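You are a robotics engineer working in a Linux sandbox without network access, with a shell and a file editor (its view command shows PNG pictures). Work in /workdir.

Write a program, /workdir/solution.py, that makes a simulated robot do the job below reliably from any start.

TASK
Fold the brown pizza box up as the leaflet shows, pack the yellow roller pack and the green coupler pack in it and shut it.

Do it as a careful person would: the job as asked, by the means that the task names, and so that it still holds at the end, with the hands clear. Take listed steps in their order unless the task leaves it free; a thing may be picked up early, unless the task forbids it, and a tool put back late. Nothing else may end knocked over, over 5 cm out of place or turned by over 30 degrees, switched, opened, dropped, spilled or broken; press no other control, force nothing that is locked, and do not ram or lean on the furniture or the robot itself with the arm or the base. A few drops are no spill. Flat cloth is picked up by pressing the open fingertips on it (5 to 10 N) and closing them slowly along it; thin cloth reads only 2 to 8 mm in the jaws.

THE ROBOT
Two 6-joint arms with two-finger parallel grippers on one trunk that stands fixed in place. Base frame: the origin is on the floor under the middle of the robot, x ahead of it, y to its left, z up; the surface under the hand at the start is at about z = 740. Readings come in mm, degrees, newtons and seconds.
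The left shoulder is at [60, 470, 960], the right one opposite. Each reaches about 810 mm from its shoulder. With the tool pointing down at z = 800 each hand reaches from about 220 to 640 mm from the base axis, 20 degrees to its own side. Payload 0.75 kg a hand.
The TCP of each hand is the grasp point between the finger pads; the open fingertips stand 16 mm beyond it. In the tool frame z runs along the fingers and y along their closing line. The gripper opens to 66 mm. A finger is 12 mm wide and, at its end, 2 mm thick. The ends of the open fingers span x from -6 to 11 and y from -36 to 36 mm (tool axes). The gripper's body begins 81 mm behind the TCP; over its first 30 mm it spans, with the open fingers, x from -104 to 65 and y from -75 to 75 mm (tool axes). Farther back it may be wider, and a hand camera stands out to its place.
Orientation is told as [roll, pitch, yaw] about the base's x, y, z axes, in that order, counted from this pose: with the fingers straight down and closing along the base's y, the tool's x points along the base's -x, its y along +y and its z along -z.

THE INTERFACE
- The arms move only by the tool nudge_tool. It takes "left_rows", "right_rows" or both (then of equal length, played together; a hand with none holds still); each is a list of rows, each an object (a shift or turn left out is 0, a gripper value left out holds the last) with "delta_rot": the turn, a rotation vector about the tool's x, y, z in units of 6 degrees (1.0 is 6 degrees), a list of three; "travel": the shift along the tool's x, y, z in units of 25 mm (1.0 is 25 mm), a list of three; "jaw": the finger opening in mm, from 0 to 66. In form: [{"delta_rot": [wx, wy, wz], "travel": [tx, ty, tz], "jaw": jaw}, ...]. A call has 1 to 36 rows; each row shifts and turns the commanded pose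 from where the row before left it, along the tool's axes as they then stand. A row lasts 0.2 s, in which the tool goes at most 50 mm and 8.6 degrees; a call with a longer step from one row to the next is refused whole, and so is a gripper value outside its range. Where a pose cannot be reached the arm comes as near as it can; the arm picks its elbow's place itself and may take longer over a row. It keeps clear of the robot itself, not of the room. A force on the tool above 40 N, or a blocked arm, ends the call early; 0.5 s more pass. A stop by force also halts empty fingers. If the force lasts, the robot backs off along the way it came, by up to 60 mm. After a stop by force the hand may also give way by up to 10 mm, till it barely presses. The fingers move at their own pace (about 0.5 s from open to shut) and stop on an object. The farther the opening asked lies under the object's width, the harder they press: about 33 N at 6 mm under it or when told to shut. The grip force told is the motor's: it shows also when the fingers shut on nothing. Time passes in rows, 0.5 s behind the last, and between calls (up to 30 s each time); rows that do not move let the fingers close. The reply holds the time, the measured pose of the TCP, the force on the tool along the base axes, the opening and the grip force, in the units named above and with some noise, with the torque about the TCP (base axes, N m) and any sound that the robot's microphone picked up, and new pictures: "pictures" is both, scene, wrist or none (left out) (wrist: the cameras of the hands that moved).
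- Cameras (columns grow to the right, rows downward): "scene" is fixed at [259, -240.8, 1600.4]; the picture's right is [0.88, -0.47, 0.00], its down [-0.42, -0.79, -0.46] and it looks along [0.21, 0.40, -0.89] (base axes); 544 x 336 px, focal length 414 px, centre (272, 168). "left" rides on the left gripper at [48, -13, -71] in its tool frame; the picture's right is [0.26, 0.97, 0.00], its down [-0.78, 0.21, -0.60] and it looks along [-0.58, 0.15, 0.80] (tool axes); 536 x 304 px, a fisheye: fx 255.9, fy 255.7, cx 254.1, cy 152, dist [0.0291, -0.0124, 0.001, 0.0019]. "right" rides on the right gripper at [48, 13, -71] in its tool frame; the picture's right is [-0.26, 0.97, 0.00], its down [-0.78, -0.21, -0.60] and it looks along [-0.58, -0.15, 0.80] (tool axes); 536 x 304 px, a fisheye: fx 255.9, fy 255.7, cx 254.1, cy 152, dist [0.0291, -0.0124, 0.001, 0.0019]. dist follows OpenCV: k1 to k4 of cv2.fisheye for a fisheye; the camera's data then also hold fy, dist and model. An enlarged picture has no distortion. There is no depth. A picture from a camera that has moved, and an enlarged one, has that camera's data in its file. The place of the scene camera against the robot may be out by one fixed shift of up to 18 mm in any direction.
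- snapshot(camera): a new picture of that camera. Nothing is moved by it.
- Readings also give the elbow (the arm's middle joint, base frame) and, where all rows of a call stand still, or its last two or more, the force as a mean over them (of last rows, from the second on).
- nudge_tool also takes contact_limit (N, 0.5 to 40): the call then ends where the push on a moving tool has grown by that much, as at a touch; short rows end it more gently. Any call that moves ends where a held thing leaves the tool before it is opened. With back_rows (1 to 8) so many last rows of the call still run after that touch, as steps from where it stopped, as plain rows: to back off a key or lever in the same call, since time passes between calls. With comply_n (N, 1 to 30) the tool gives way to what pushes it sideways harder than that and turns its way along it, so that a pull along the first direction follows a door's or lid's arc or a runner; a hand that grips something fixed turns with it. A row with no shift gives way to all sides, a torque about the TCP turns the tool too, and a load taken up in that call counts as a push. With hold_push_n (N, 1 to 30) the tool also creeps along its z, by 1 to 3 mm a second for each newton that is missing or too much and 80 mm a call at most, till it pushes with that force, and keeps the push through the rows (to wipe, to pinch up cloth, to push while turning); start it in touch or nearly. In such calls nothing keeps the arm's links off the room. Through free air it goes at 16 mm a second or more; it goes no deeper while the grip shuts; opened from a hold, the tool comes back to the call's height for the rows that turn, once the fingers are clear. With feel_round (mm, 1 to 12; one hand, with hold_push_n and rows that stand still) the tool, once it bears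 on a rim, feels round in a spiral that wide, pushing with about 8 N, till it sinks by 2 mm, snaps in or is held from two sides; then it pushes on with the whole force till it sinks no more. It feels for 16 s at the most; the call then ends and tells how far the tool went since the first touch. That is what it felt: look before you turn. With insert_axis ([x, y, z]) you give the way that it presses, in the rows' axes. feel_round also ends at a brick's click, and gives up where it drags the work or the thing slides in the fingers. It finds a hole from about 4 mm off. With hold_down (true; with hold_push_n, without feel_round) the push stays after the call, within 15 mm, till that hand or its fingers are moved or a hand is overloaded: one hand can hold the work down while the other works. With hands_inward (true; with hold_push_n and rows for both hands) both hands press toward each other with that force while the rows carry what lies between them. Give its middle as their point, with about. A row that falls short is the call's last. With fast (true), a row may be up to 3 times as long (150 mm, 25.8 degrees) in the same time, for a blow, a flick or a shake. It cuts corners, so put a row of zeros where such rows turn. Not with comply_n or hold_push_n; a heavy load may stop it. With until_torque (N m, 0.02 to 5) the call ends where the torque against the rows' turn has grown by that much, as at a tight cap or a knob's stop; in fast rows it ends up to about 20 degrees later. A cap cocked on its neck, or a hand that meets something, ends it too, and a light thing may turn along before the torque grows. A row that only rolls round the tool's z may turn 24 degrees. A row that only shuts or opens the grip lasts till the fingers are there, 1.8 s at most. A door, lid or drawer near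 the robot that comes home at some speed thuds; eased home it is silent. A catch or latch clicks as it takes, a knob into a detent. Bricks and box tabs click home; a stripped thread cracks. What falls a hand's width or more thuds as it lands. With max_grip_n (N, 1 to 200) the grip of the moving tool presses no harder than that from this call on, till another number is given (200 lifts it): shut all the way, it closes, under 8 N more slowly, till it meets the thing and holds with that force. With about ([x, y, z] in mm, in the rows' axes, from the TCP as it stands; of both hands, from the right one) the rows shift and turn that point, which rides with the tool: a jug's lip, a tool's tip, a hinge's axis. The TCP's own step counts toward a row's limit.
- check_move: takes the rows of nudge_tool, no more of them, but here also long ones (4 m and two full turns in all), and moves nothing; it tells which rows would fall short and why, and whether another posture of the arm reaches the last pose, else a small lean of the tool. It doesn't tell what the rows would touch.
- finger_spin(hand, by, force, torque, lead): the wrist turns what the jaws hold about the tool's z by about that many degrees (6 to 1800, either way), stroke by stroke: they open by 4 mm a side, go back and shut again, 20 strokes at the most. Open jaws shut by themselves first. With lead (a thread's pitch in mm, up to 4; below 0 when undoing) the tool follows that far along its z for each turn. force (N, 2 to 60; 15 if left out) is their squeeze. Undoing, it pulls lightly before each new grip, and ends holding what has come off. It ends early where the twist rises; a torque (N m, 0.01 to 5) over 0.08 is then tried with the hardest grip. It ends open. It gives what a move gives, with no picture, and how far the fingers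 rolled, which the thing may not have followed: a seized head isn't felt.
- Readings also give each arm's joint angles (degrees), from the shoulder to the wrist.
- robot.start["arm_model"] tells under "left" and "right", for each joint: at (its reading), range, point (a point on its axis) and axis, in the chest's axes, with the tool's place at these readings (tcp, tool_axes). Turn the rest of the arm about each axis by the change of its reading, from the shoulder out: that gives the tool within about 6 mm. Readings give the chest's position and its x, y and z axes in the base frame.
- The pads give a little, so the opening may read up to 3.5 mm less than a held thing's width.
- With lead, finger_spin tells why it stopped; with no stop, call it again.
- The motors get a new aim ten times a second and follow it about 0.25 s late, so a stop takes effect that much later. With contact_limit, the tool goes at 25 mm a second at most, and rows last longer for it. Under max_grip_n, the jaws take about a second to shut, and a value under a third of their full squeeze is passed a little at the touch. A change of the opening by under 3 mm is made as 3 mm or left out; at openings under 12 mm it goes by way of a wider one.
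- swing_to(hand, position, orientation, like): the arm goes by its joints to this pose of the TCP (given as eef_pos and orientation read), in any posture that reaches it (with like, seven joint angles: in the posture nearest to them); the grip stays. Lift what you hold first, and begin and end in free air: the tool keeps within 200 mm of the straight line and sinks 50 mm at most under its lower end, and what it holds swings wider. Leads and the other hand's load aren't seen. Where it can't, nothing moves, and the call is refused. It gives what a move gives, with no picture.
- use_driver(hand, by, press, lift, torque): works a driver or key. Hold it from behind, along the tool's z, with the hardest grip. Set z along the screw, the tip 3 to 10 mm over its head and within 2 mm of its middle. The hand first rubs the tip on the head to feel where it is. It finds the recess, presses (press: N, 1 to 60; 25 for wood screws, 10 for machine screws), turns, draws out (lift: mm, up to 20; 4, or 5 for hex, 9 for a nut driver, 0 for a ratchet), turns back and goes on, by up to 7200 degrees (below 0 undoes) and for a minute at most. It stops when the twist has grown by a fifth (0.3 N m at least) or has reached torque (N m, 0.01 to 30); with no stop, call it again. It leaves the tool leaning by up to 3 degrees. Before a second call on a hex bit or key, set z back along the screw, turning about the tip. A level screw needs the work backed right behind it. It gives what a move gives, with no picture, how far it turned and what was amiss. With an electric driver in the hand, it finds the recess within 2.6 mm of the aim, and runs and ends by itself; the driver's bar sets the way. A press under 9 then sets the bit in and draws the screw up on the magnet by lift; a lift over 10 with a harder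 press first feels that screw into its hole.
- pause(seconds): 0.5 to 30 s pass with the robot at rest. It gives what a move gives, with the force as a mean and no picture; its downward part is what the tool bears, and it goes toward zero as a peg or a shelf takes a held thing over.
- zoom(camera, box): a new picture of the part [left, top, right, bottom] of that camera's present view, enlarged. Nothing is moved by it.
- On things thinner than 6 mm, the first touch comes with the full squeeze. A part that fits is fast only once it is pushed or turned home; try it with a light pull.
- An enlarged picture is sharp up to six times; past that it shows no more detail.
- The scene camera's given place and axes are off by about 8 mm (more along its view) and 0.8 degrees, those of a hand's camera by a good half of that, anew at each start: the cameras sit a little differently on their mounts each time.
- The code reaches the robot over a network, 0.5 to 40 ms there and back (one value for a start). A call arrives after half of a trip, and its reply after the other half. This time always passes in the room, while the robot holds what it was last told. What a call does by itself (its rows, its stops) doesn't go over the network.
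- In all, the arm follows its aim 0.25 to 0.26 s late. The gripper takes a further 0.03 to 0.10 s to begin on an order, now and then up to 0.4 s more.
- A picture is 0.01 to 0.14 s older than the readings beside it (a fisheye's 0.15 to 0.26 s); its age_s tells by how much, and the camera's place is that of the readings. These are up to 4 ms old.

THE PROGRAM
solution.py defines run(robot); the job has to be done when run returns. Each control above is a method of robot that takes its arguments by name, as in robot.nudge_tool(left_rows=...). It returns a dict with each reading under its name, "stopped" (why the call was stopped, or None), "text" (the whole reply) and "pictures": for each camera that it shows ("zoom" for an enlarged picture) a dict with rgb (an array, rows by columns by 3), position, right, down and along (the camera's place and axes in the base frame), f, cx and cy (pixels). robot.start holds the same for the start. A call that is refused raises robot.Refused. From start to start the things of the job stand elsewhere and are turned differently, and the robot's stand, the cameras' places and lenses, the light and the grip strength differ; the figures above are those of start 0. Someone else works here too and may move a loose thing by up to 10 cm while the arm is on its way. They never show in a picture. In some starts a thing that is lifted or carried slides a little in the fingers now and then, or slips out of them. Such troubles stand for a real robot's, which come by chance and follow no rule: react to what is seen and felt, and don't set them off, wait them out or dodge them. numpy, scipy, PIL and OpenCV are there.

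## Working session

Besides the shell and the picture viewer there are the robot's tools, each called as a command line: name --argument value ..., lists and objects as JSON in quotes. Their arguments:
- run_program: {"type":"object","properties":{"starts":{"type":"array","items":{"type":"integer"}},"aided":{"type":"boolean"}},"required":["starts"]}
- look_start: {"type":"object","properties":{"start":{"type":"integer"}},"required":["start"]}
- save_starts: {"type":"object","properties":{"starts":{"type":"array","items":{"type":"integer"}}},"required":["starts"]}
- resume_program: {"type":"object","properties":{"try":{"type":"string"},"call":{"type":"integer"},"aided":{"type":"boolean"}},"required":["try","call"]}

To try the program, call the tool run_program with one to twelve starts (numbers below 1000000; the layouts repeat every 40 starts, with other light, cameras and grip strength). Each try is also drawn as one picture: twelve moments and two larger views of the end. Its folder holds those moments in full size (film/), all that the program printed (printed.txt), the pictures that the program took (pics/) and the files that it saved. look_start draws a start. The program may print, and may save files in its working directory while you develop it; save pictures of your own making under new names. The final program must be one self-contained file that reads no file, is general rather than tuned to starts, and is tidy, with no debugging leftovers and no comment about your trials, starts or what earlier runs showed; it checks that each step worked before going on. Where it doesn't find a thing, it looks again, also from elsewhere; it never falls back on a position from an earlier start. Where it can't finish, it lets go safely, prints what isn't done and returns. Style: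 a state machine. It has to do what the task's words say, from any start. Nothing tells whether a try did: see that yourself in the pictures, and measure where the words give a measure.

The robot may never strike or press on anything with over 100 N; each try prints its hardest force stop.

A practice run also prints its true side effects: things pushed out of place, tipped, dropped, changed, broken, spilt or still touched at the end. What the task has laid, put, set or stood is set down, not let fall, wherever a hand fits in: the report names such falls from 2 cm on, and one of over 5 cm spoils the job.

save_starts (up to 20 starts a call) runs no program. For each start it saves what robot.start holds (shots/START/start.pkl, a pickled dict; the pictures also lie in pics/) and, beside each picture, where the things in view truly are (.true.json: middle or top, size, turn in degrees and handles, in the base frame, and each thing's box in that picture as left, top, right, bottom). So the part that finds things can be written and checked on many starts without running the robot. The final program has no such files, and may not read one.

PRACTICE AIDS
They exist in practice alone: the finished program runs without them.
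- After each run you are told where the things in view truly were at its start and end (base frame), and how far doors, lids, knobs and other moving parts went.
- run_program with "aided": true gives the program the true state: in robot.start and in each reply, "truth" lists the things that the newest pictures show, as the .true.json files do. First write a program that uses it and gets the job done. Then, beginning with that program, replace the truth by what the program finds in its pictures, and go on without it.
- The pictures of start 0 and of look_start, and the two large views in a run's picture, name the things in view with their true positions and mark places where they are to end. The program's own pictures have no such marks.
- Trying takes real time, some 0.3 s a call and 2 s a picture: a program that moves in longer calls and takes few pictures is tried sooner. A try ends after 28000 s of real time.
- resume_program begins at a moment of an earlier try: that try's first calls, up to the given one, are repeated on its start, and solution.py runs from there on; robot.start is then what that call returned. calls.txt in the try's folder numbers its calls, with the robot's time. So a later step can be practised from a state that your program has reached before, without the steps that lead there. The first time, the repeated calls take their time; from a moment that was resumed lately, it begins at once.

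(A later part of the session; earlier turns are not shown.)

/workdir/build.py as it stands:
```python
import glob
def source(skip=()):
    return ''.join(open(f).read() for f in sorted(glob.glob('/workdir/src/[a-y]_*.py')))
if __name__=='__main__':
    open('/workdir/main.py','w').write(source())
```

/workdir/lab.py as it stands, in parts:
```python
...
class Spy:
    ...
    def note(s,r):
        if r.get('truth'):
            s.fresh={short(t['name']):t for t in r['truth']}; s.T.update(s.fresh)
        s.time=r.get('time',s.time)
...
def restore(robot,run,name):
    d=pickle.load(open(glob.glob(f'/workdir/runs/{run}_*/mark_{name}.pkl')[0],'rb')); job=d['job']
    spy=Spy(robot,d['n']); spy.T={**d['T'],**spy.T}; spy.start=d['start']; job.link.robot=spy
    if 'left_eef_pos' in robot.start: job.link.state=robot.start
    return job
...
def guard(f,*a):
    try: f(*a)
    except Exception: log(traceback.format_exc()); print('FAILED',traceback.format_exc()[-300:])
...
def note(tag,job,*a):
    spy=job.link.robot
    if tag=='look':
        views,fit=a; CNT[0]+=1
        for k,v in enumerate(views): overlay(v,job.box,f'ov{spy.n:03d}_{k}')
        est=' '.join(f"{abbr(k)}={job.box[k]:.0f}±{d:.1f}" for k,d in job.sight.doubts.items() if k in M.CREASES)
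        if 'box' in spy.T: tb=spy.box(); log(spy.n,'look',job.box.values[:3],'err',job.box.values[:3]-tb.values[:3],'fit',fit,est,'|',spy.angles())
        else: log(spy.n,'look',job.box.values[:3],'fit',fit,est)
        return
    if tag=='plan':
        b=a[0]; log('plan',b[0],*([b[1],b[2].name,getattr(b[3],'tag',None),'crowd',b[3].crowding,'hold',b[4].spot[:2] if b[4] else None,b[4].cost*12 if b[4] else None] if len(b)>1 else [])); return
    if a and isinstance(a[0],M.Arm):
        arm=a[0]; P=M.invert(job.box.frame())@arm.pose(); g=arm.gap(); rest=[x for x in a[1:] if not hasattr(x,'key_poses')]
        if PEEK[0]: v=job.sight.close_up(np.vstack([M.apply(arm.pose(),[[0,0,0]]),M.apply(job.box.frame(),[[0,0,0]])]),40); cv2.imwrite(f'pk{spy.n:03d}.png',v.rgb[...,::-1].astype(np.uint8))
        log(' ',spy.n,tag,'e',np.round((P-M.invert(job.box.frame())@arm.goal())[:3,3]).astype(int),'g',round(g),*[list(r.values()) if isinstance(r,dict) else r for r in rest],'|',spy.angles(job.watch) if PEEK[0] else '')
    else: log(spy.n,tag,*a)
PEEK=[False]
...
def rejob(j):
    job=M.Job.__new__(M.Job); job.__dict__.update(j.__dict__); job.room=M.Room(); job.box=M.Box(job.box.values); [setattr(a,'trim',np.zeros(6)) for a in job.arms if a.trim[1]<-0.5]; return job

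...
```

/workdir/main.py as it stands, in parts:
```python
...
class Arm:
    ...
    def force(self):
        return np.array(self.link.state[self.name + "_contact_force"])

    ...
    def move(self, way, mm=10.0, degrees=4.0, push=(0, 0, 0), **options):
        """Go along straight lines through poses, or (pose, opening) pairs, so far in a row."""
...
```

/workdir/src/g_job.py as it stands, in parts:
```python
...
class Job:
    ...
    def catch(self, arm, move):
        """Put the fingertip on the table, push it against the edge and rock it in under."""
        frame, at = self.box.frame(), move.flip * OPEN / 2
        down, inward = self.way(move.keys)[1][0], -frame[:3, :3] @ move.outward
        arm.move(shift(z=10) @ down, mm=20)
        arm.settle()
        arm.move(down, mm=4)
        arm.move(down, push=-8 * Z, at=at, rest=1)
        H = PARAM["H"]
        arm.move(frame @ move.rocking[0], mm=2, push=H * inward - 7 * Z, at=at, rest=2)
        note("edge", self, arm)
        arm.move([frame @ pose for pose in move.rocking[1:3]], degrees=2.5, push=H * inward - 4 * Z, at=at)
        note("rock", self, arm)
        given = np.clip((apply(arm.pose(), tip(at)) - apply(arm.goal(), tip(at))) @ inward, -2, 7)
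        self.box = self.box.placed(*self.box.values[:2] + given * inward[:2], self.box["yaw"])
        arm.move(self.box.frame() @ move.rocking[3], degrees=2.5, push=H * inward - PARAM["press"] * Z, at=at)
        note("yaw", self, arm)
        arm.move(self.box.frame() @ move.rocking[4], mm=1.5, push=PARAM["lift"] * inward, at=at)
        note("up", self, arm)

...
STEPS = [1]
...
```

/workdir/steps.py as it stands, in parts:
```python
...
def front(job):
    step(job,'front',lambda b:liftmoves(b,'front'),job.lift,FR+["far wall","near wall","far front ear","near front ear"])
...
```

```bash
cd /workdir && cat $(ls -d runs/* | tail -1)/log.txt | sed 's/ front=0.. back=0..//' | grep -v "^[0-9]* look" | cut -c1-160 | head -90
```

```text
== near wall t 513.2
plan 46.9 [423.5  90.    0.1] right (-55, -28, 1) crowd 11.9 hold [40. 25.] 0.0
  339 edge e [-3  2  3] g 66 | NW=1.1 NFE=0.1 NBE=0.1
  341 rock e [ 0  1 -2] g 66 | NW=7.1 NFE=0.1 NBE=0.1
  343 yaw e [-1  2  2] g 66 | NW=7.2 NFE=0.1 NBE=0.1
  345 up e [ 0  0 -5] g 66 | NW=10 NFE=0.1 NBE=0.1
  347 insist e [-3  2 -4] g 59 [36] 0.0 | NW=32 NFE=0.1 NBE=0.1
  349 insist e [-1  4  1] g 42 [59] 1.3 | NW=60 NFE=0.1 NBE=0.1
  351 insist e [0 5 5] g 31 [82] 1.2 | NW=82 NFE=0.1 NBE=0.1
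  353 insist e [0 6 5] g 30 [105] 1.0 | NW=104 NFE=0.1 NBE=0.1
  355 insist e [0 4 2] g 30 [129] 1.2 | NW=128 NFE=0.1 NBE=0.1
  357 insist e [-1  3  4] g 31 [146] 1.5 | NW=141 NFE=-11 NBE=-11
  359 insist e [0 3 2] g 31 [146] 2.8 | NW=144 NFE=-20 NBE=-20
  361 insist e [0 3 2] g 31 [146] 3.5 | NW=145 NFE=-23 NBE=-23
  363 insist e [0 3 2] g 31 [146] 3.8 | NW=145 NFE=-24 NBE=-24
  365 insist e [0 4 2] g 31 [146] 4.1 | NW=145 NFE=-24 NBE=-24
  367 insist e [0 4 2] g 31 [146] 4.4 | NW=145 NFE=-24 NBE=-24
MARK near_wall 374 t 576.2
== far front ear t 576.2
plan 42.2 [300.   70.    0.7] right (0, 1) crowd 0.0 hold [ 0. 55.] 32.0
  382 slid e [-5  3  1] g 66 [  0. -25.   3.] 0.0 0.2 | FFE=-38 FW=92
  want [300.   70.    0.7]
plan 14.1 [303.8  73.1  -7.4] right (0, 1) crowd 0.0 hold [ 0. 55.] 32.0
  396 play e [-2 -1  0] g 36 [-38, 92] | FFE=-38 FW=92
  400 gripped e [ 1  0 -1] g 2 | FFE=-38 FW=92
  402 play e [-1  1 -1] g 2 [135, 86] | FFE=134 FW=86
MARK far_front_ear 411 t 647.4
== near front ear t 647.4
plan 14.3 [400.   70.   -7.6] right (-15, -1) crowd 0.0 hold [ 0. 55.] 18.0
  419 slid e [-3 -8 -1] g 66 [  0. -25.   3.] 0.0 0.1 | NFE=-10 NW=83
  want [400.   70.   -7.6]
plan 13.5 [393.   67.   -3.6] right (0, -1) crowd 0.0 hold [ 0. 55.] 18.0
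  435 play e [1 0 0] g 36 [-10, 83] | NFE=-10 NW=83
  437 gripped e [ 0  0 -1] g 2 | NFE=-9 NW=83
  439 play e [2 2 1] g 2 [135, 86] | NFE=133 NW=84
MARK near_front_ear 449 t 721.4
== far back ear t 721.4
plan 25.3 [392.9  66.2  -3.4] left (0, -1) crowd 0.0 hold [  0. -25.] 18.0
  461 play e [-2  1  0] g 36 [-38, 86] | FBE=-38 FW=86
  465 gripped e [1 0 0] g 2 | FBE=-39 FW=85
  467 play e [3 1 0] g 2 [135, 86] | FBE=136 FW=86
MARK far_back_ear 477 t 788.7
== near back ear t 788.7
plan 31.9 [393.6  66.3  -3.7] left (15, -1) crowd 0.0 hold [  0. -25.] 18.0
  487 play e [ 1 -1  1] g 36 [-10, 84] | NBE=-10 NW=84
  489 gripped e [ 0 -1  0] g 2 | NBE=-10 NW=84
  491 play e [ 0  0 -1] g 2 [135, 86] | NBE=135 NW=85
MARK near_back_ear 500 t 838.2
== front t 838.2
plan 24.7 [393.7  66.3  -3.7] right (-15, -28, -1, 0.4) crowd 0.0 hold [ 0. 25.] 32.0
  ! 515 nudge_tool stopped in row 4 (right hand): the force on the tool passed its limit at 40 N (the readings are from after the stop); the commanded pose is n
  516 edge e [0 0 0] g 66 | front=0.0 top=-0.0 inner=-0.0 FW=86 NW=83 FFE=78 NFE=77
  518 rock e [ 0 27 14] g 66 | front=0.3 top=1.1 inner=1.3 FW=86 NW=83 FFE=78 NFE=77
  520 yaw e [-2 30 14] g 66 | front=0.3 top=1.1 inner=1.3 FW=86 NW=83 FFE=78 NFE=77
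  522 up e [-2 24 17] g 66 | front=0.3 top=1.1 inner=1.3 FW=86 NW=83 FFE=78 NFE=77
  524 insist e [ 5  9 14] g 66 [10, 9, 8] 0.0 | front=0.3 top=1.1 inner=1.3 FW=86 NW=83 FFE=78 NFE=77
  526 insist e [ 3  1 11] g 48 [22, 14, 12] -3.0 | front=0.3 top=1.1 inner=1.3 FW=86 NW=83 FFE=78 NFE=77
  528 insist e [ 3 -1  8] g 34 [42, 17, 13] -3.0 | front=0.3 top=1.1 inner=1.3 FW=86 NW=83 FFE=78 NFE=77
  530 insist e [3 0 8] g 31 [65, 17, 13] -3.0 | front=0.3 top=1.1 inner=1.3 FW=86 NW=83 FFE=78 NFE=77
  532 insist e [ 4 -1  9] g 31 [89, 17, 13] -3.0 | front=0.3 top=1.1 inner=1.3 FW=86 NW=83 FFE=78 NFE=77
  534 insist e [2 1 9] g 31 [95, 17, 13] -1.7 | front=0.3 top=1.1 inner=1.3 FW=86 NW=83 FFE=78 NFE=77
  536 insist e [ 2  2 10] g 31 [95, 17, 13] -1.1 | front=0.3 top=1.1 inner=1.3 FW=86 NW=83 FFE=78 NFE=77
  538 insist e [ 2  2 10] g 31 [95, 17, 13] -0.8 | front=0.3 top=1.1 inner=1.3 FW=86 NW=83 FFE=78 NFE=77
  540 insist e [ 2  2 10] g 31 [95, 17, 13] -0.5 | front=0.3 top=1.1 inner=1.3 FW=86 NW=83 FFE=78 NFE=77
  542 insist e [ 2  2 10] g 31 [95, 17, 13] -0.3 | front=0.3 top=1.1 inner=1.3 FW=86 NW=83 FFE=78 NFE=77
  544 insist e [ 2  3 11] g 31 [95, 17, 13] -0.0 | front=0.3 top=1.1 inner=1.3 FW=86 NW=83 FFE=78 NFE=77
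MARK front 551 t 903.0
```

```bash
cd /workdir && grep -n "^51[3-6]" runs/036_start6/calls.txt | cut -c1-700; cat runs/036_start6/printed.txt | head; grep -rh "stopped in row" runs/*/log.txt runs/*/printed.txt runs/*/calls.txt 2>/dev/null | awk '{print length($0), $0}' | sort -rn | head -2 | cut -c1-900
```

```text
513:513 860.3 s nudge_tool
514:514 861.2 s nudge_tool
515:515 862.4 s nudge_tool
516:516 862.4 s zoom
217   ! 133 nudge_tool stops so far: 1, the hardest at 48 N | stopped in row 3 (left hand): the force on the tool passed its limit at 48 N (the readings are from after the stop); the commanded pose is now the measured one
179   ! 515 nudge_tool stopped in row 4 (right hand): the force on the tool passed its limit at 40 N (the readings are from after the stop); the commanded pose is now the measured one
```

```bash
cd /workdir && python3 - <<'E'
s=open('lab.py').read()
s=s.replace("'g',round(g),","'g',round(g),'F',round(np.linalg.norm(arm.force())),")
open('lab.py','w').write(s)
s=open('src/g_job.py').read()
s=s.replace("mm=2, push=H * inward - 7 * Z, at=at, rest=2)","mm=2, push=9 * inward - 5 * Z, at=at, rest=1)").replace("H=12","H=11")
s=s.replace("        arm.move(down, push=-8 * Z, at=at, rest=1)\n","        arm.move(down, push=-6 * Z, at=at, rest=1)\n        note('down', self, arm)\n")
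open('src/g_job.py','w').write(s)
E
cat > solution.py <<'E'
import sys; sys.path.insert(0,'/workdir')
from steps import *
def run(robot): guard(body,robot)
def body(robot):
    job=rejob(restore(robot,'036','near_back_ear')); PEEK[0]=True; STEPS[0]=1
    front(job)
E
```

```text
(no output)
```

resume_program --try "036_start6" --call 500 --aided true

```text
start 6: the program ran to its end; ended at 902 s after 50 calls; force stops 0; side effects: none; picture: runs/037_start6/film.png
truly, at the start (base frame, mm): brown pizza box middle [380.0, 126.0, 741.0], turned -5.0 degrees; yellow roller pack middle [556.0, -203.0, 757.0], turned 99.0 degrees; brown pizza box inside top [381.0, 128.0, 743.0], turned -5.0 degrees; green coupler pack middle [447.0, -221.0, 757.0], turned 99.0 degrees; brown pizza box back wall middle [390.0, 234.0, 741.0], turned to -0.0 degrees (shut 90.0, open 0.0); brown pizza box left back ear middle [272.0, 244.0, 741.0], turned to 0.0 degrees (shut 90.0, open 0.0); brown pizza box left side middle [263.0, 136.0, 741.0], turned to -0.0 degrees (shut 90.0, open 0.0); brown pizza box right back ear middle [507.0, 224.0, 741.0], turned to 0.0 degrees (shut 90.0, open 0.0); brown pizza box right side middle [498.0, 117.0, 741.0], turned to 0.0 degrees (shut 90.0, open 0.0); brown pizza box lid middle [398.0, 337.0, 741.0], turned to 0.0 degrees (shut 90.0, open 0.0); brown pizza box front wall middle [371.0, 19.0, 741.0], turned to -0.0 degrees (shut 90.0, open 0.0); brown pizza box left lid wing middle [291.0, 349.0, 741.0], turned to 0.0 degrees (shut 90.0, open 0.0); brown pizza box left front ear middle [254.0, 29.0, 741.0], turned to -0.0 degrees (shut 90.0, open 0.0); brown pizza box right lid wing middle [506.0, 331.0, 741.0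], turned to 0.0 degrees (shut 90.0, open 0.0); brown pizza box wall top middle [369.0, -11.0, 741.0], turned to -0.0 degrees (shut 90.0, open 0.0); brown pizza box right front ear middle [489.0, 9.0, 741.0], turned to -0.0 degrees (shut 90.0, open 0.0)
truly, at the end (base frame, mm): brown pizza box middle [397.0, 69.0, 742.0], turned -3.0 degrees; yellow roller pack middle [556.0, -203.0, 757.0], turned 99.0 degrees; brown pizza box inside top [397.0, 71.0, 743.0], turned -3.0 degrees; green coupler pack middle [447.0, -221.0, 757.0], turned 99.0 degrees; brown pizza box lid flap middle [411.0, 378.0, 742.0], turned to 0.0 degrees (shut 90.0, open 0.0); brown pizza box left lid wing middle [299.0, 288.0, 742.0], turned to 0.0 degrees (shut 90.0, open 0.0)
truly, parts that move: brown pizza box back wall turns from 90 (shut) to 0 (open) degrees: -0 at the start, -0 to 0.4 on the way, -0 at the end; brown pizza box left back ear turns from 90 (shut) to 0 (open) degrees: 0 at the start, -24.5 to 134.6 on the way, 77.9 at the end; brown pizza box left side turns from 90 (shut) to 0 (open) degrees: -0 at the start, -0 to 145.1 on the way, 78.9 at the end; brown pizza box right back ear turns from 90 (shut) to 0 (open) degrees: 0 at the start, -39.3 to 136.5 on the way, 79.3 at the end; brown pizza box right side turns from 90 (shut) to 0 (open) degrees: 0 at the start, 0 to 92.2 on the way, 82.9 at the end; brown pizza box lid turns from 90 (shut) to 0 (open) degrees: 0 at the start, -0.1 to 0 on the way, -0 at the end; brown pizza box front wall turns from 90 (shut) to 0 (open) degrees: -0 at the start, -0 to 92.3 on the way, 51.3 at the end; brown pizza box left lid wing turns from 90 (shut) to 0 (open) degrees: 0 at the start, 0 to 0 on the way, 0 at the end
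```

```bash
cd /workdir && cat $(ls -d runs/* | tail -1)/log.txt | cut -c1-200 | head -90
```

```text
== front t 838.2
plan 24.7 [393.7  66.3  -3.7] right (-15, -28, -1, 0.4) crowd 0.0 hold [ 0. 25.] 32.0
508 look [394.3  66.2  -3.7] err [-0.1 -3.  -0.6] fit 138  | FW=86 FFE=78 FBE=79 NW=83 NFE=77 NBE=78
  513 down e [-1  1  2] g 66 F 20 | front=0.0 top=-0.0 inner=-0.0 FW=86 NW=83 FFE=78 NFE=77
  515 edge e [ 3 -1  2] g 66 F 29 | front=0.0 top=-0.0 inner=-0.0 FW=86 NW=83 FFE=78 NFE=77
  517 rock e [5 0 2] g 66 F 34 | front=2.3 top=0.7 inner=0.4 FW=86 NW=83 FFE=78 NFE=77
  519 yaw e [7 0 2] g 66 F 32 | front=2.2 top=0.8 inner=0.5 FW=86 NW=83 FFE=78 NFE=77
  521 up e [ 5 -1 -3] g 66 F 10 | front=3.1 top=1.6 inner=1.2 FW=86 NW=83 FFE=78 NFE=77
  523 insist e [5 1 1] g 66 F 13 [10, 9, 8] 0.0 | front=13 top=6.8 inner=5.9 FW=86 NW=83 FFE=78 NFE=77
  525 insist e [ 2 -1  1] g 49 F 7 [22, 14, 12] -0.3 | front=27 top=10 inner=9 FW=86 NW=83 FFE=78 NFE=77
  527 insist e [ 2 -2  1] g 32 F 12 [42, 17, 13] -0.3 | front=47 top=9 inner=8.4 FW=83 NW=81 FFE=81 NFE=79
  529 insist e [2 0 1] g 30 F 12 [65, 17, 13] 0.1 | front=72 top=9 inner=8.1 FW=83 NW=79 FFE=86 NFE=85
  531 insist e [ 2 -1 -1] g 30 F 16 [89, 17, 13] 0.0 | front=91 top=14 inner=12 FW=82 NW=79 FFE=98 NFE=95
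  533 insist e [ 2 -2 -2] g 30 F 18 [95, 17, 13] 0.4 | front=92 top=23 inner=13 FW=82 NW=79 FFE=107 NFE=101
  535 insist e [ 2 -2 -2] g 30 F 15 [95, 17, 13] 1.1 | front=92 top=23 inner=13 FW=82 NW=79 FFE=107 NFE=101
  537 insist e [ 2 -2 -2] g 30 F 13 [95, 17, 13] 1.6 | front=92 top=23 inner=13 FW=82 NW=79 FFE=107 NFE=101
  539 insist e [ 3 -1 -2] g 30 F 18 [95, 17, 13] 2.1 | front=92 top=24 inner=13 FW=83 NW=79 FFE=108 NFE=101
  541 insist e [ 3 -1 -2] g 30 F 12 [95, 17, 13] 2.2 | front=92 top=24 inner=13 FW=83 NW=79 FFE=108 NFE=101
  543 insist e [ 3  0 -2] g 30 F 12 [95, 17, 13] 2.2 | front=92 top=24 inner=13 FW=83 NW=79 FFE=108 NFE=101
550 look [396.5  65.6  -3.3] err [-0.5 -3.4 -0.3] fit 155 front=50±0.7 top=-1±7.2 inner=22±7.2 FW=80±0.3 FFE=92±27.3 NW=76±0.3 NFE=106±12.5 | front=51 top=11 FW=83 FFE=82 FBE=79 NW=79 NFE=79 NBE=78
MARK front 550 t 901.6
```

```bash
cd /workdir && ls && wc -l src/* lab.py steps.py && cat src/a_geom.py src/c_card.py
```

```text
__pycache__
build.py
cal6.pkl
cal6b.pkl
dev.py
fitlib.py
kin.py
lab.py
main.py
mont.py
pics
runs
shots
solution.py
src
src_old
start0
steps.py
t1.py
t10.py
t11.py
t2.py
t3.py
t4.py
t5.py
t6.py
t7.py
t8.py
t9.py
util.py
view
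   84 src/a_geom.py
  264 src/b_arm.py
  149 src/c_card.py
  231 src/d_see.py
  139 src/e_sight.py
  225 src/f_moves.py
  317 src/g_job.py
   99 lab.py
   56 steps.py
 1564 total
"""Fold a pizza box from its flat blank, pack two packs in it and shut the lid.

Units are mm, degrees and newtons; poses are 4 x 4 matrices. The box frame lies on the table under the
middle of the box's floor, with x toward the far side wall and y toward the lid.
"""
from functools import cached_property
from itertools import combinations, product

import cv2
import numpy as np
from scipy.optimize import least_squares
from scipy.spatial import ConvexHull
from scipy.spatial.transform import Rotation

RAD = np.pi / 180
TABLE = 740.0
X, Y, Z = np.eye(3)


class Failure(Exception):
    """A step that cannot be finished."""


# ---------------------------------------------------------------- geometry

def sin(angle):
    return np.sin(angle * RAD)


def cos(angle):
    return np.cos(angle * RAD)


def unit(v):
    return v / (np.linalg.norm(v, axis=-1, keepdims=True) + 1e-12)


def shift(x=0.0, y=0.0, z=0.0):
    pose = np.eye(4)
    pose[:3, 3] = x, y, z
    return pose


def turn(axis, angle):
    """Rotation about a unit axis through the origin."""
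    x, y, z = axis
    cross = np.array([[0, -z, y], [z, 0, -x], [-y, x, 0]])
    pose = np.eye(4)
    pose[:3, :3] += sin(angle) * cross + (1 - cos(angle)) * cross @ cross
    return pose


def twist(v):
    """Pose from a shift and a rotation vector."""
    return shift(*v[:3]) @ turn(unit(v[3:]), np.linalg.norm(v[3:]))


def untwist(pose):
    return np.r_[pose[:3, 3], Rotation.from_matrix(pose[:3, :3]).as_rotvec() / RAD]


def invert(pose):
    return np.linalg.inv(pose)


def apply(pose, points):
    return np.asarray(points, float) @ pose[:3, :3].T + pose[:3, 3]


def blend(a, b, share):
    return a @ twist(share * untwist(invert(a) @ b))


def steps(a, b, size):
    """Values from a to b, both included, at most size apart."""
    return np.linspace(a, b, 1 + max(1, int(np.ceil(abs(b - a) / size))))


DOWN = np.diag([-1.0, 1.0, -1.0, 1.0])


def leaning(toward, lean, yaw):
    """A tool that points down, yawed, with its top leant toward a compass direction."""
    return turn((-sin(toward), cos(toward), 0), lean) @ turn(Z, yaw) @ DOWN


# ---------------------------------------------------------------- the blank

CARD = 3.0
SIDE, FRONT, EAR, WING, LID, FLAP = 91.5, 81.6, 78.15, 86.9, 134.7, 288.0     # creases, from the floor's middle
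TOP, INNER, INNER_EDGE = 134.6, 141.3, 193.0
WALL, EAR_LENGTH, WING_WIDTH, FLAP_LENGTH = 53.4, 60.3, 45.4, 45.6
CREASE_MOMENT = 220.0       # N mm, about what a long crease takes once it yields
SIDES = (("far", 1), ("near", -1))


def mirrored(half):
    return half + [(-x, y) for x, y in reversed(half)]


def blank():
    """name: (parent, the crease's outward direction, its distance, the outline as it lies flat)."""
    panels = {
        "floor": (None, None, 0, mirrored([(SIDE, -FRONT), (SIDE, FRONT)])),
        "front": ("floor", -Y, FRONT, mirrored([(92.7, -FRONT), (92.7, -TOP)])),
        "top": ("front", -Y, TOP, mirrored([(89.2, -TOP), (88.9, -INNER)])),
        "inner": ("top", -Y, INNER, mirrored([(88.9, -INNER), (86.1, -193), (68, -193), (66, -195.9),
                                              (34.5, -195.9), (32.5, -193)])),
        "back": ("floor", Y, FRONT, mirrored([(92.7, FRONT), (92.7, LID)])),
        "lid": ("back", Y, LID, mirrored([(87.4, LID), (87.4, FLAP)])),
        "flap": ("lid", Y, FLAP, mirrored([(82.7, FLAP), (70.7, 333.6)])),
    }
    wall = [(SIDE, -EAR), (144.9, -EAR), (144.9, EAR), (SIDE, EAR)]
    ear = [(94.7, EAR), (142.9, EAR), (143, 118.3), (132.9, 138.5), (94.7, 138.5)]
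    wing = [(WING, 141.1), (96.3, 143.3), (105.7, 149.6), (114.9, 159.8), (123.7, 173.7), (132.4, 191),
            (132.3, 264.4), (WING, 282.2)]
    for side, s in SIDES:
        panels[side + " wall"] = ("floor", s * X, SIDE, [(s * x, y) for x, y in wall])
        panels[side + " wing"] = ("lid", s * X, WING, [(s * x, y) for x, y in wing])
        for end, e in (("front", -1), ("back", 1)):
            panels[f"{side} {end} ear"] = (side + " wall", e * Y, EAR, [(s * x, e * y) for x, y in ear])
    return panels


PANELS = blank()
CREASES = list(PANELS)[1:]
OUTLINES = [np.array(panel[3], np.float32) for panel in PANELS.values()]


def rim_samples():
    """Points along the panels' outlines: the panel's number, the point and the outward direction."""
    owners, points, outward = [], [], []
    for number, outline in enumerate(OUTLINES):
        sense = np.sign(cv2.contourArea(outline, oriented=True))
        for a, b in zip(outline, np.roll(outline, -1, axis=0)):
            length = np.linalg.norm(b - a)
            count = int((length - 2) / 6)
            for k in range(count):
                owners.append(number)
                points.append([*(a + unit(b - a) * (2 + (k + 0.5) / count * (length - 4))), 0])
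                outward.append(sense * np.cross([*unit(b - a), 0], Z))
    return np.array(owners), np.array(points), np.array(outward)


def fine_outline(outline):
    """An outline with corners every 20 mm, so that it stays true in a fisheye."""
    pairs = zip(outline, np.roll(outline, -1, axis=0))
    points = np.vstack([np.linspace(a, b, int(np.linalg.norm(b - a) / 20) + 1, endpoint=False) for a, b in pairs])
    return np.c_[points, np.zeros(len(points))]


def panel_mask(outline):
    """A panel drawn at two pixels a millimetre, with the origin at pixel (400, 400)."""
    return cv2.fillPoly(np.zeros((1100, 800), np.uint8), [np.round(outline * 2 + 400).astype(np.int32)], 1) > 0


def face_samples(number):
    """Points all over a panel, its rim included."""
    grid = np.mgrid[-144:145:9, -198:340:9, 0:1].reshape(3, -1).T
    inside = PANEL_MASKS[number][grid[:, 1] * 2 + 400, grid[:, 0] * 2 + 400]
    return np.vstack([grid[inside], RIM_POINT[RIM_OWNER == number], FINE_OUTLINES[number]])


RIM_OWNER, RIM_POINT, RIM_OUTWARD = rim_samples()
FINE_OUTLINES = [fine_outline(outline) for outline in OUTLINES]
PANEL_MASKS = [panel_mask(outline) for outline in OUTLINES]
FACES = {name: face_samples(number) for number, name in enumerate(PANELS)}
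FACE_OWNER = np.repeat(list(FACES), [len(face) for face in FACES.values()])


class Box:
    """Where the blank lies and how far each crease is folded."""

    NAMES = ["x", "y", "yaw"] + CREASES

    def __init__(self, values=None):
        self.values = np.zeros(len(self.NAMES)) if values is None else np.array(values, float)

    def __getitem__(self, name):
        return self.values[self.NAMES.index(name)]

    def placed(self, x, y, yaw):
        return Box([x, y, yaw, *self.values[3:]])

    def folded(self, angles):
        return Box([angles.get(name, value) for name, value in zip(self.NAMES, self.values)])

    def frame(self):
        return shift(self["x"], self["y"], TABLE) @ turn(Z, self["yaw"])

    @cached_property
    def local(self):
        """For each panel, the pose in the box frame that takes its flat outline to the middle of its thickness."""
        poses = {"floor": shift(z=CARD / 2)}
        for name, angle in zip(CREASES, self.values[3:]):
            parent, outward, distance, _ = PANELS[name]
            fold = turn((outward[1], -outward[0], 0), angle)
            fold[:3, 3] = distance * (outward - fold[:3, :3] @ outward)
            poses[name] = poses[parent] @ fold
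        return poses

    @cached_property
    def cloud(self):
        """Points all over the card, in the box frame."""
        return np.vstack([apply(self.local[name], face) for name, face in FACES.items()])

    def panels(self):
        return self.frame() @ np.array(list(self.local.values()))

    def outlines(self):
        return [apply(pose, outline) for pose, outline in zip(self.panels(), FINE_OUTLINES)]

    def rim(self, eye):
        """The rim samples on the faces that are turned toward an eye, and their outward directions."""
        poses = self.panels()
        facing = np.sign(np.einsum("ij,ij->i", eye - poses[:, :3, 3], poses[:, :3, 2]))
        local = RIM_POINT + np.outer(facing[RIM_OWNER], Z * CARD / 2)
        turns = poses[RIM_OWNER, :3, :3]
        return (np.einsum("nij,nj->ni", turns, local) + poses[RIM_OWNER, :3, 3],
                np.einsum("nij,nj->ni", turns, RIM_OUTWARD))

    def first_hit(self, eye, points):
        """How far behind each point the ray from an eye first meets another panel than the point's own."""
        length = np.linalg.norm(points - eye, axis=1)
        nearest = np.full(len(points), np.inf)
        for number, (pose, mask) in enumerate(zip(self.panels(), PANEL_MASKS)):
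            start = apply(invert(pose), eye)
            rays = (points - eye) @ pose[:3, :3]
            share = (np.sign(start[2]) * CARD / 2 - start[2]) / (rays[:, 2] + 1e-9)
            cell = np.clip((start[:2] + share[:, None] * rays[:, :2]) * 2 + 400.5, 0, [799, 1099]).astype(int)
            hit = mask[cell[:, 1], cell[:, 0]] & (share > 0) & (RIM_OWNER != number)
            nearest[hit] = np.minimum(nearest[hit], (share[hit] - 1) * length[hit])
        return nearest
```

```bash
cd /workdir && cat src/b_arm.py
```

```text
# ---------------------------------------------------------------- arms

UPPER_ARM = np.array([59.55, 0.0, 300.0])
FOREARM, HAND = 300.0, 199.7
FLANGE = turn(Y, 90)
LOWEST = np.array([-170, -95, 26, -165, 18, -168])
HIGHEST = np.array([170, 67, 162, 165, 120, 168])
EASY_LOW = np.array([-170, -60, 52, -120, 33, -145])
EASY_HIGH = np.array([170, 60, 140, 120, 105, 145])
STIFFNESS = np.array([130, 265, 227, 30, 37, 10]) * RAD * 1000    # N mm for a degree
PLAY = np.array([0.04, 0.18, 0.1, 0.06, 0.05, 0.03])              # how far a link trails its motor
OPEN = 66.0
TIP_X, TIP_Z, TIP_HALF = 4.2, 16.0, 5.8                           # the fingers' ends in the tool frame


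def stretch(q):
    """How far out the wrist is from the shoulder, in metres."""
    return 0.306 * sin(q[1] + 11.2) + 0.3 * sin(q[1] + q[2])


def friction(q):
    """How far each moving joint trails its command."""
    return np.array([0.14, 0.38 + 0.95 * stretch(q), 0.36, 0.21, 0.2, 0.13])


def sag(q):
    return np.array([0, 0.15 + 2.15 * stretch(q), 0.42, 0, 0, 0])


def tip(y=0.0):
    """The middle of a finger's end, y from the tool's axis."""
    return np.array([TIP_X, y, TIP_Z])


def tool_at(point, attitude, y=0.0):
    """The tool pose with this attitude that puts tip(y) at a point."""
    return shift(*point) @ attitude @ shift(*-tip(y))


class Arm:
    """One arm, moved in true joint angles: its calibration, sag, friction and load are fed forward."""

    def __init__(self, link, name):
        self.link, self.name = link, name
        self.side = 1 if name == "right" else -1
        self.shoulder = np.array([60.0, -470.0 * self.side, 960.0])
        self.offset = np.zeros(6)       # true joint angles less the readings
        self.camera = invert(self.reading()) @ View(link.state["pictures"][name]).told
        self.mount = np.zeros(6)        # twist of the camera from that told place
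        self.blind = None               # pixels of the camera that the open fingers hide
        self.trim = np.zeros(6)
        self.drag = np.zeros(6)         # sense of each joint's last motion
        self.load = np.zeros(6)
        self.jaw = OPEN
        self.command = self.reading()
        self.aim = self.inverse(self.command)

    def chain(self, q):
        """The frames of the six joints and of the tool."""
        s = self.side
        frames = [shift(*self.shoulder) @ turn(Z, s * q[0])]
        for step in (turn(Y, q[1]), shift(*UPPER_ARM) @ turn(Y, q[2] - 90), shift(FOREARM) @ turn(X, s * q[3]),
                     turn(Y, q[4]), turn(X, s * q[5]), shift(HAND) @ FLANGE):
            frames.append(frames[-1] @ step)
        return frames

    def forward(self, q):
        return self.chain(q)[-1]

    def inverse(self, poses):
        """Joint angles for one or many tool poses; not a number beyond the arm's length."""
        wrist = poses[..., :3, 3] - HAND * poses[..., :3, 2] - self.shoulder
        upper, span = np.linalg.norm(UPPER_ARM), np.linalg.norm(wrist, axis=-1)
        span = np.where((span < upper + FOREARM) & (span > 50), span, np.nan)
        crook = np.arctan2(UPPER_ARM[0], UPPER_ARM[2]) / RAD
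        rise = np.arccos((upper ** 2 + span ** 2 - FOREARM ** 2) / (2 * upper * span)) / RAD
        bend = np.arccos((upper ** 2 + FOREARM ** 2 - span ** 2) / (2 * upper * FOREARM)) / RAD
        waist = np.arctan2(wrist[..., 1], wrist[..., 0]) / RAD
        lift = np.arccos(wrist[..., 2] / span) / RAD - rise - crook
        elbow = 180 - bend + crook
        pitch = lift + elbow - 90
        along = np.stack([cos(waist) * cos(pitch), sin(waist) * cos(pitch), -sin(pitch)], axis=-1)
        across = np.stack([-sin(waist), cos(waist), 0 * waist], axis=-1)
        m = np.stack([along, across, np.cross(along, across)], axis=-2) @ poses[..., :3, :3]
        return np.stack([self.side * waist, lift, elbow, self.side * np.arctan2(m[..., 1, 2], -m[..., 2, 2]) / RAD,
                         np.arccos(np.clip(m[..., 0, 2], -1, 1)) / RAD,
                         self.side * np.arctan2(m[..., 0, 1], -m[..., 0, 0]) / RAD], axis=-1)

    def strain(self, poses):
        """How awkward each series of tool poses is; infinite where the arm cannot go through it."""
        q = self.inverse(poses) - self.offset
        possible = ((q > LOWEST) & (q < HIGHEST)).all(axis=(-2, -1))
        possible &= (abs(np.diff(q, axis=-2)) < 110).all(axis=(-2, -1))
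        excess = np.maximum(0, np.maximum(EASY_LOW - q, q - EASY_HIGH)).sum(axis=-1).max(axis=-1)
        return np.where(possible, excess, np.inf)

    def torques(self, q, wrench):
        """Joint torques for a force and a moment about the TCP."""
        frames = self.chain(q)
        axes = np.array([f[:3, k] for f, k in zip(frames, (2, 1, 1, 0, 1, 0))])
        axes[[0, 3, 5]] *= self.side
        levers = frames[-1][:3, 3] - np.array([f[:3, 3] for f in frames[:6]])
        return np.cross(axes, levers) @ wrench[:3] + axes @ wrench[3:]

    def lag(self, at=0.0):
        """From where tip(at) is to where it is aimed."""
        return apply(self.goal(), tip(at)) - apply(self.pose(), tip(at))

    def softness(self, at=0.0):
        """The matrix that takes a force at tip(at) to how far it gives way."""
        lever = self.goal()[:3, :3] @ tip(at)
        torques = np.array([self.torques(self.aim, np.r_[axis, np.cross(lever, axis)]) for axis in (X, Y, Z)])
        return torques / STIFFNESS @ torques.T * RAD

    def reading(self):
        roll, pitch, yaw = self.link.state[self.name + "_orientation"]
        return shift(*self.link.state[self.name + "_eef_pos"]) @ turn(Z, yaw) @ turn(Y, pitch) @ turn(X, roll) @ DOWN

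    def joints(self):
        """The true joint angles, from the readings."""
        read = self.inverse(self.reading())
        effort = (self.inverse(self.command) - read + sag(read)) / friction(read)
        return read + self.offset - PLAY * np.clip(effort, -1, 1)

    def pose(self):
        return self.forward(self.joints())

    def eye(self, pose):
        return pose @ self.camera @ twist(self.mount)

    def rest_pose(self):
        swing = turn(Z, self.side * getattr(self, "rest_swing", -45))
        return shift(*self.shoulder[:2], TABLE + 270) @ swing @ shift(230) @ DOWN

    def goal(self):
        return self.forward(self.aim)

    def gap(self):
        return self.link.state[self.name + "_finger_gap"]

    def force(self):
        return np.array(self.link.state[self.name + "_contact_force"])

    def anchor(self, pose):
        """Swing to a pose as it is read, which makes the commanded pose known."""
        angles = Rotation.from_matrix((pose @ DOWN)[:3, :3]).as_euler("xyz", degrees=True)
        self.link.call("swing_to", hand=self.name, position=pose[:3, 3].tolist(), orientation=angles.tolist())
        self.command, self.trim, self.drag, self.load = pose, np.zeros(6), np.zeros(6), np.zeros(6)
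        self.aim = self.joints()

    def send(self, targets, **options):
        """Command a list of (joint readings, opening), a row each; steps too long for a row are split."""
        rows, poses, pose = [], [], self.command
        for q, jaw in targets:
            start, end = pose, self.forward(q)
            step = untwist(invert(start) @ end)
            count = int(max(np.linalg.norm(step[:3]) / 48, np.linalg.norm(step[3:]) / 8.4)) + 1
            for k in range(1, count + 1):
                before, pose = pose, blend(start, end, k / count)
                step = untwist(invert(before) @ pose)
                rows.append({"travel": (step[:3] / 25).tolist(), "delta_rot": (step[3:] / 6).tolist(),
                             "jaw": float(np.clip(jaw, 0, OPEN))})
                poses.append(pose)
        for first in range(0, len(rows), 36):
            reply = self.link.call("nudge_tool", **{self.name + "_rows": rows[first:first + 36]}, **options)
            self.command, self.jaw = poses[first:first + 36][-1], rows[first:first + 36][-1]["jaw"]
            if reply["stopped"]:
                self.command = self.reading()
                self.aim, self.load = self.joints(), np.zeros(6)
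                return False
        return True

    def feed(self, q):
        yielding = (friction(q) + PLAY) * self.drag + self.torques(q, self.load) / STIFFNESS
        return q - self.offset + self.trim - sag(q) + yielding

    def follow(self, path, push=(0, 0, 0), at=0.0, rest=0, **options):
        """Play a list of (true joint angles, opening), pushing at tip(at) with one force, or one for each."""
        if not np.isfinite([q for q, _ in path]).all():
            raise Failure(f"the {self.name} hand cannot reach far enough")
        targets, start = [], self.load
        for k, ((q, jaw), force) in enumerate(zip(path, np.broadcast_to(push, (len(path), 3)))):
            motion = q - self.aim
            if abs(motion).max() > 1e-3:
                self.drag = np.tanh(motion / max(0.02, 0.06 * abs(motion).max()))
            wrench = np.r_[force, np.cross(self.forward(q)[:3, :3] @ tip(at), force)]
            self.load = start + (wrench - start) * min(1.0, (k + 1) / min(2, len(path)))
            self.aim = q
            targets.append((self.feed(q), jaw))
        return self.send(targets + targets[-1:] * rest, **options)

    def move(self, way, mm=10.0, degrees=4.0, push=(0, 0, 0), **options):
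        """Go along straight lines through poses, or (pose, opening) pairs, so far in a row."""
        way = way if isinstance(way, list) else [way]
        path, forces, pose, jaw = [], [], self.goal(), self.jaw
        for item, force in zip(way, np.broadcast_to(push, (len(way), 3))):
            end, end_jaw = item if isinstance(item, tuple) else (item, jaw)
            step = untwist(invert(pose) @ end)
            count = int(max(np.linalg.norm(step[:3]) / mm, np.linalg.norm(step[3:]) / degrees) - 1e-3) + 1
            for share in np.arange(1, count + 1) / count:
                path.append((self.inverse(blend(pose, end, share)), jaw + share * (end_jaw - jaw)))
                forces.append(force)
            pose, jaw = end, end_jaw
        return self.follow(path, forces, **options)

    def grip(self, jaw, rows=3, **options):
        return self.send([(self.inverse(self.command), jaw)] * rows, **options)

    def settle(self, tolerance=1.0, tries=2):
        """Trim away what is left between the aim and the measured pose, in free air."""
        for _ in range(tries):
            error = self.aim - self.joints()
            miss = untwist(invert(self.pose()) @ self.goal())
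            if np.linalg.norm(miss[:3]) < tolerance and np.linalg.norm(miss[3:]) < 0.4 * tolerance:
                return
            sense = np.where(abs(error) > 0.06, np.sign(error), self.drag)
            onward = sense * self.drag > 0.5
            self.trim += np.where(onward | (abs(self.drag) < 0.5), 0.8, 0.5) * error
            self.drag = np.where(onward, sense, 0.8 * sense)
            self.send([(self.feed(self.aim), self.jaw)])

    def raised(self, q, height):
        """The joints with the tool lifted to a height over the table, drawn in where the arm is too short."""
        pose = self.forward(q)
        if pose[2, 3] >= TABLE + height:
            return q
        pose[2, 3] = TABLE + height
        while not self.inverse(pose)[2] > 24:
            pose[:2, 3] += 3 * unit(self.shoulder[:2] - pose[:2, 3])
        return self.inverse(pose)

    def route(self, start, end, height):
        """Joint angles for each row of a way up to a height, across by the joints and down."""
        up, over = self.raised(start, height), self.raised(end, height)
        path = []
        for a, b, floor in ((start, up, 0), (up, over, height), (over, end, 0)):
            first, last = self.forward(a), self.forward(b)
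            count = int(np.ceil(max(abs(b - a).max() / 7.5, np.linalg.norm((last - first)[:3, 3]) / 30) - 1e-3))
            for share in np.arange(1, count + 1) / max(count, 1):
                path.append(self.raised(a + share * (b - a), floor) if floor else self.inverse(blend(first, last, share)))
        return path or [end]

    def travel(self, path, jaw=OPEN):
        self.trim = 0.5 * self.trim
        if not self.follow([(q, jaw) for q in path], rest=1):
            raise Failure(f"the {self.name} arm was stopped on its way")

    def go(self, pose, height):
        self.travel(self.route(self.aim, self.inverse(pose), height))


class Link:
    """The robot's controls and its latest readings."""

    def __init__(self, robot):
        self.robot, self.state = robot, robot.start

    def call(self, control, **arguments):
        reply = getattr(self.robot, control)(**arguments)
        if "left_eef_pos" in reply:
            self.state = reply
        return reply
```

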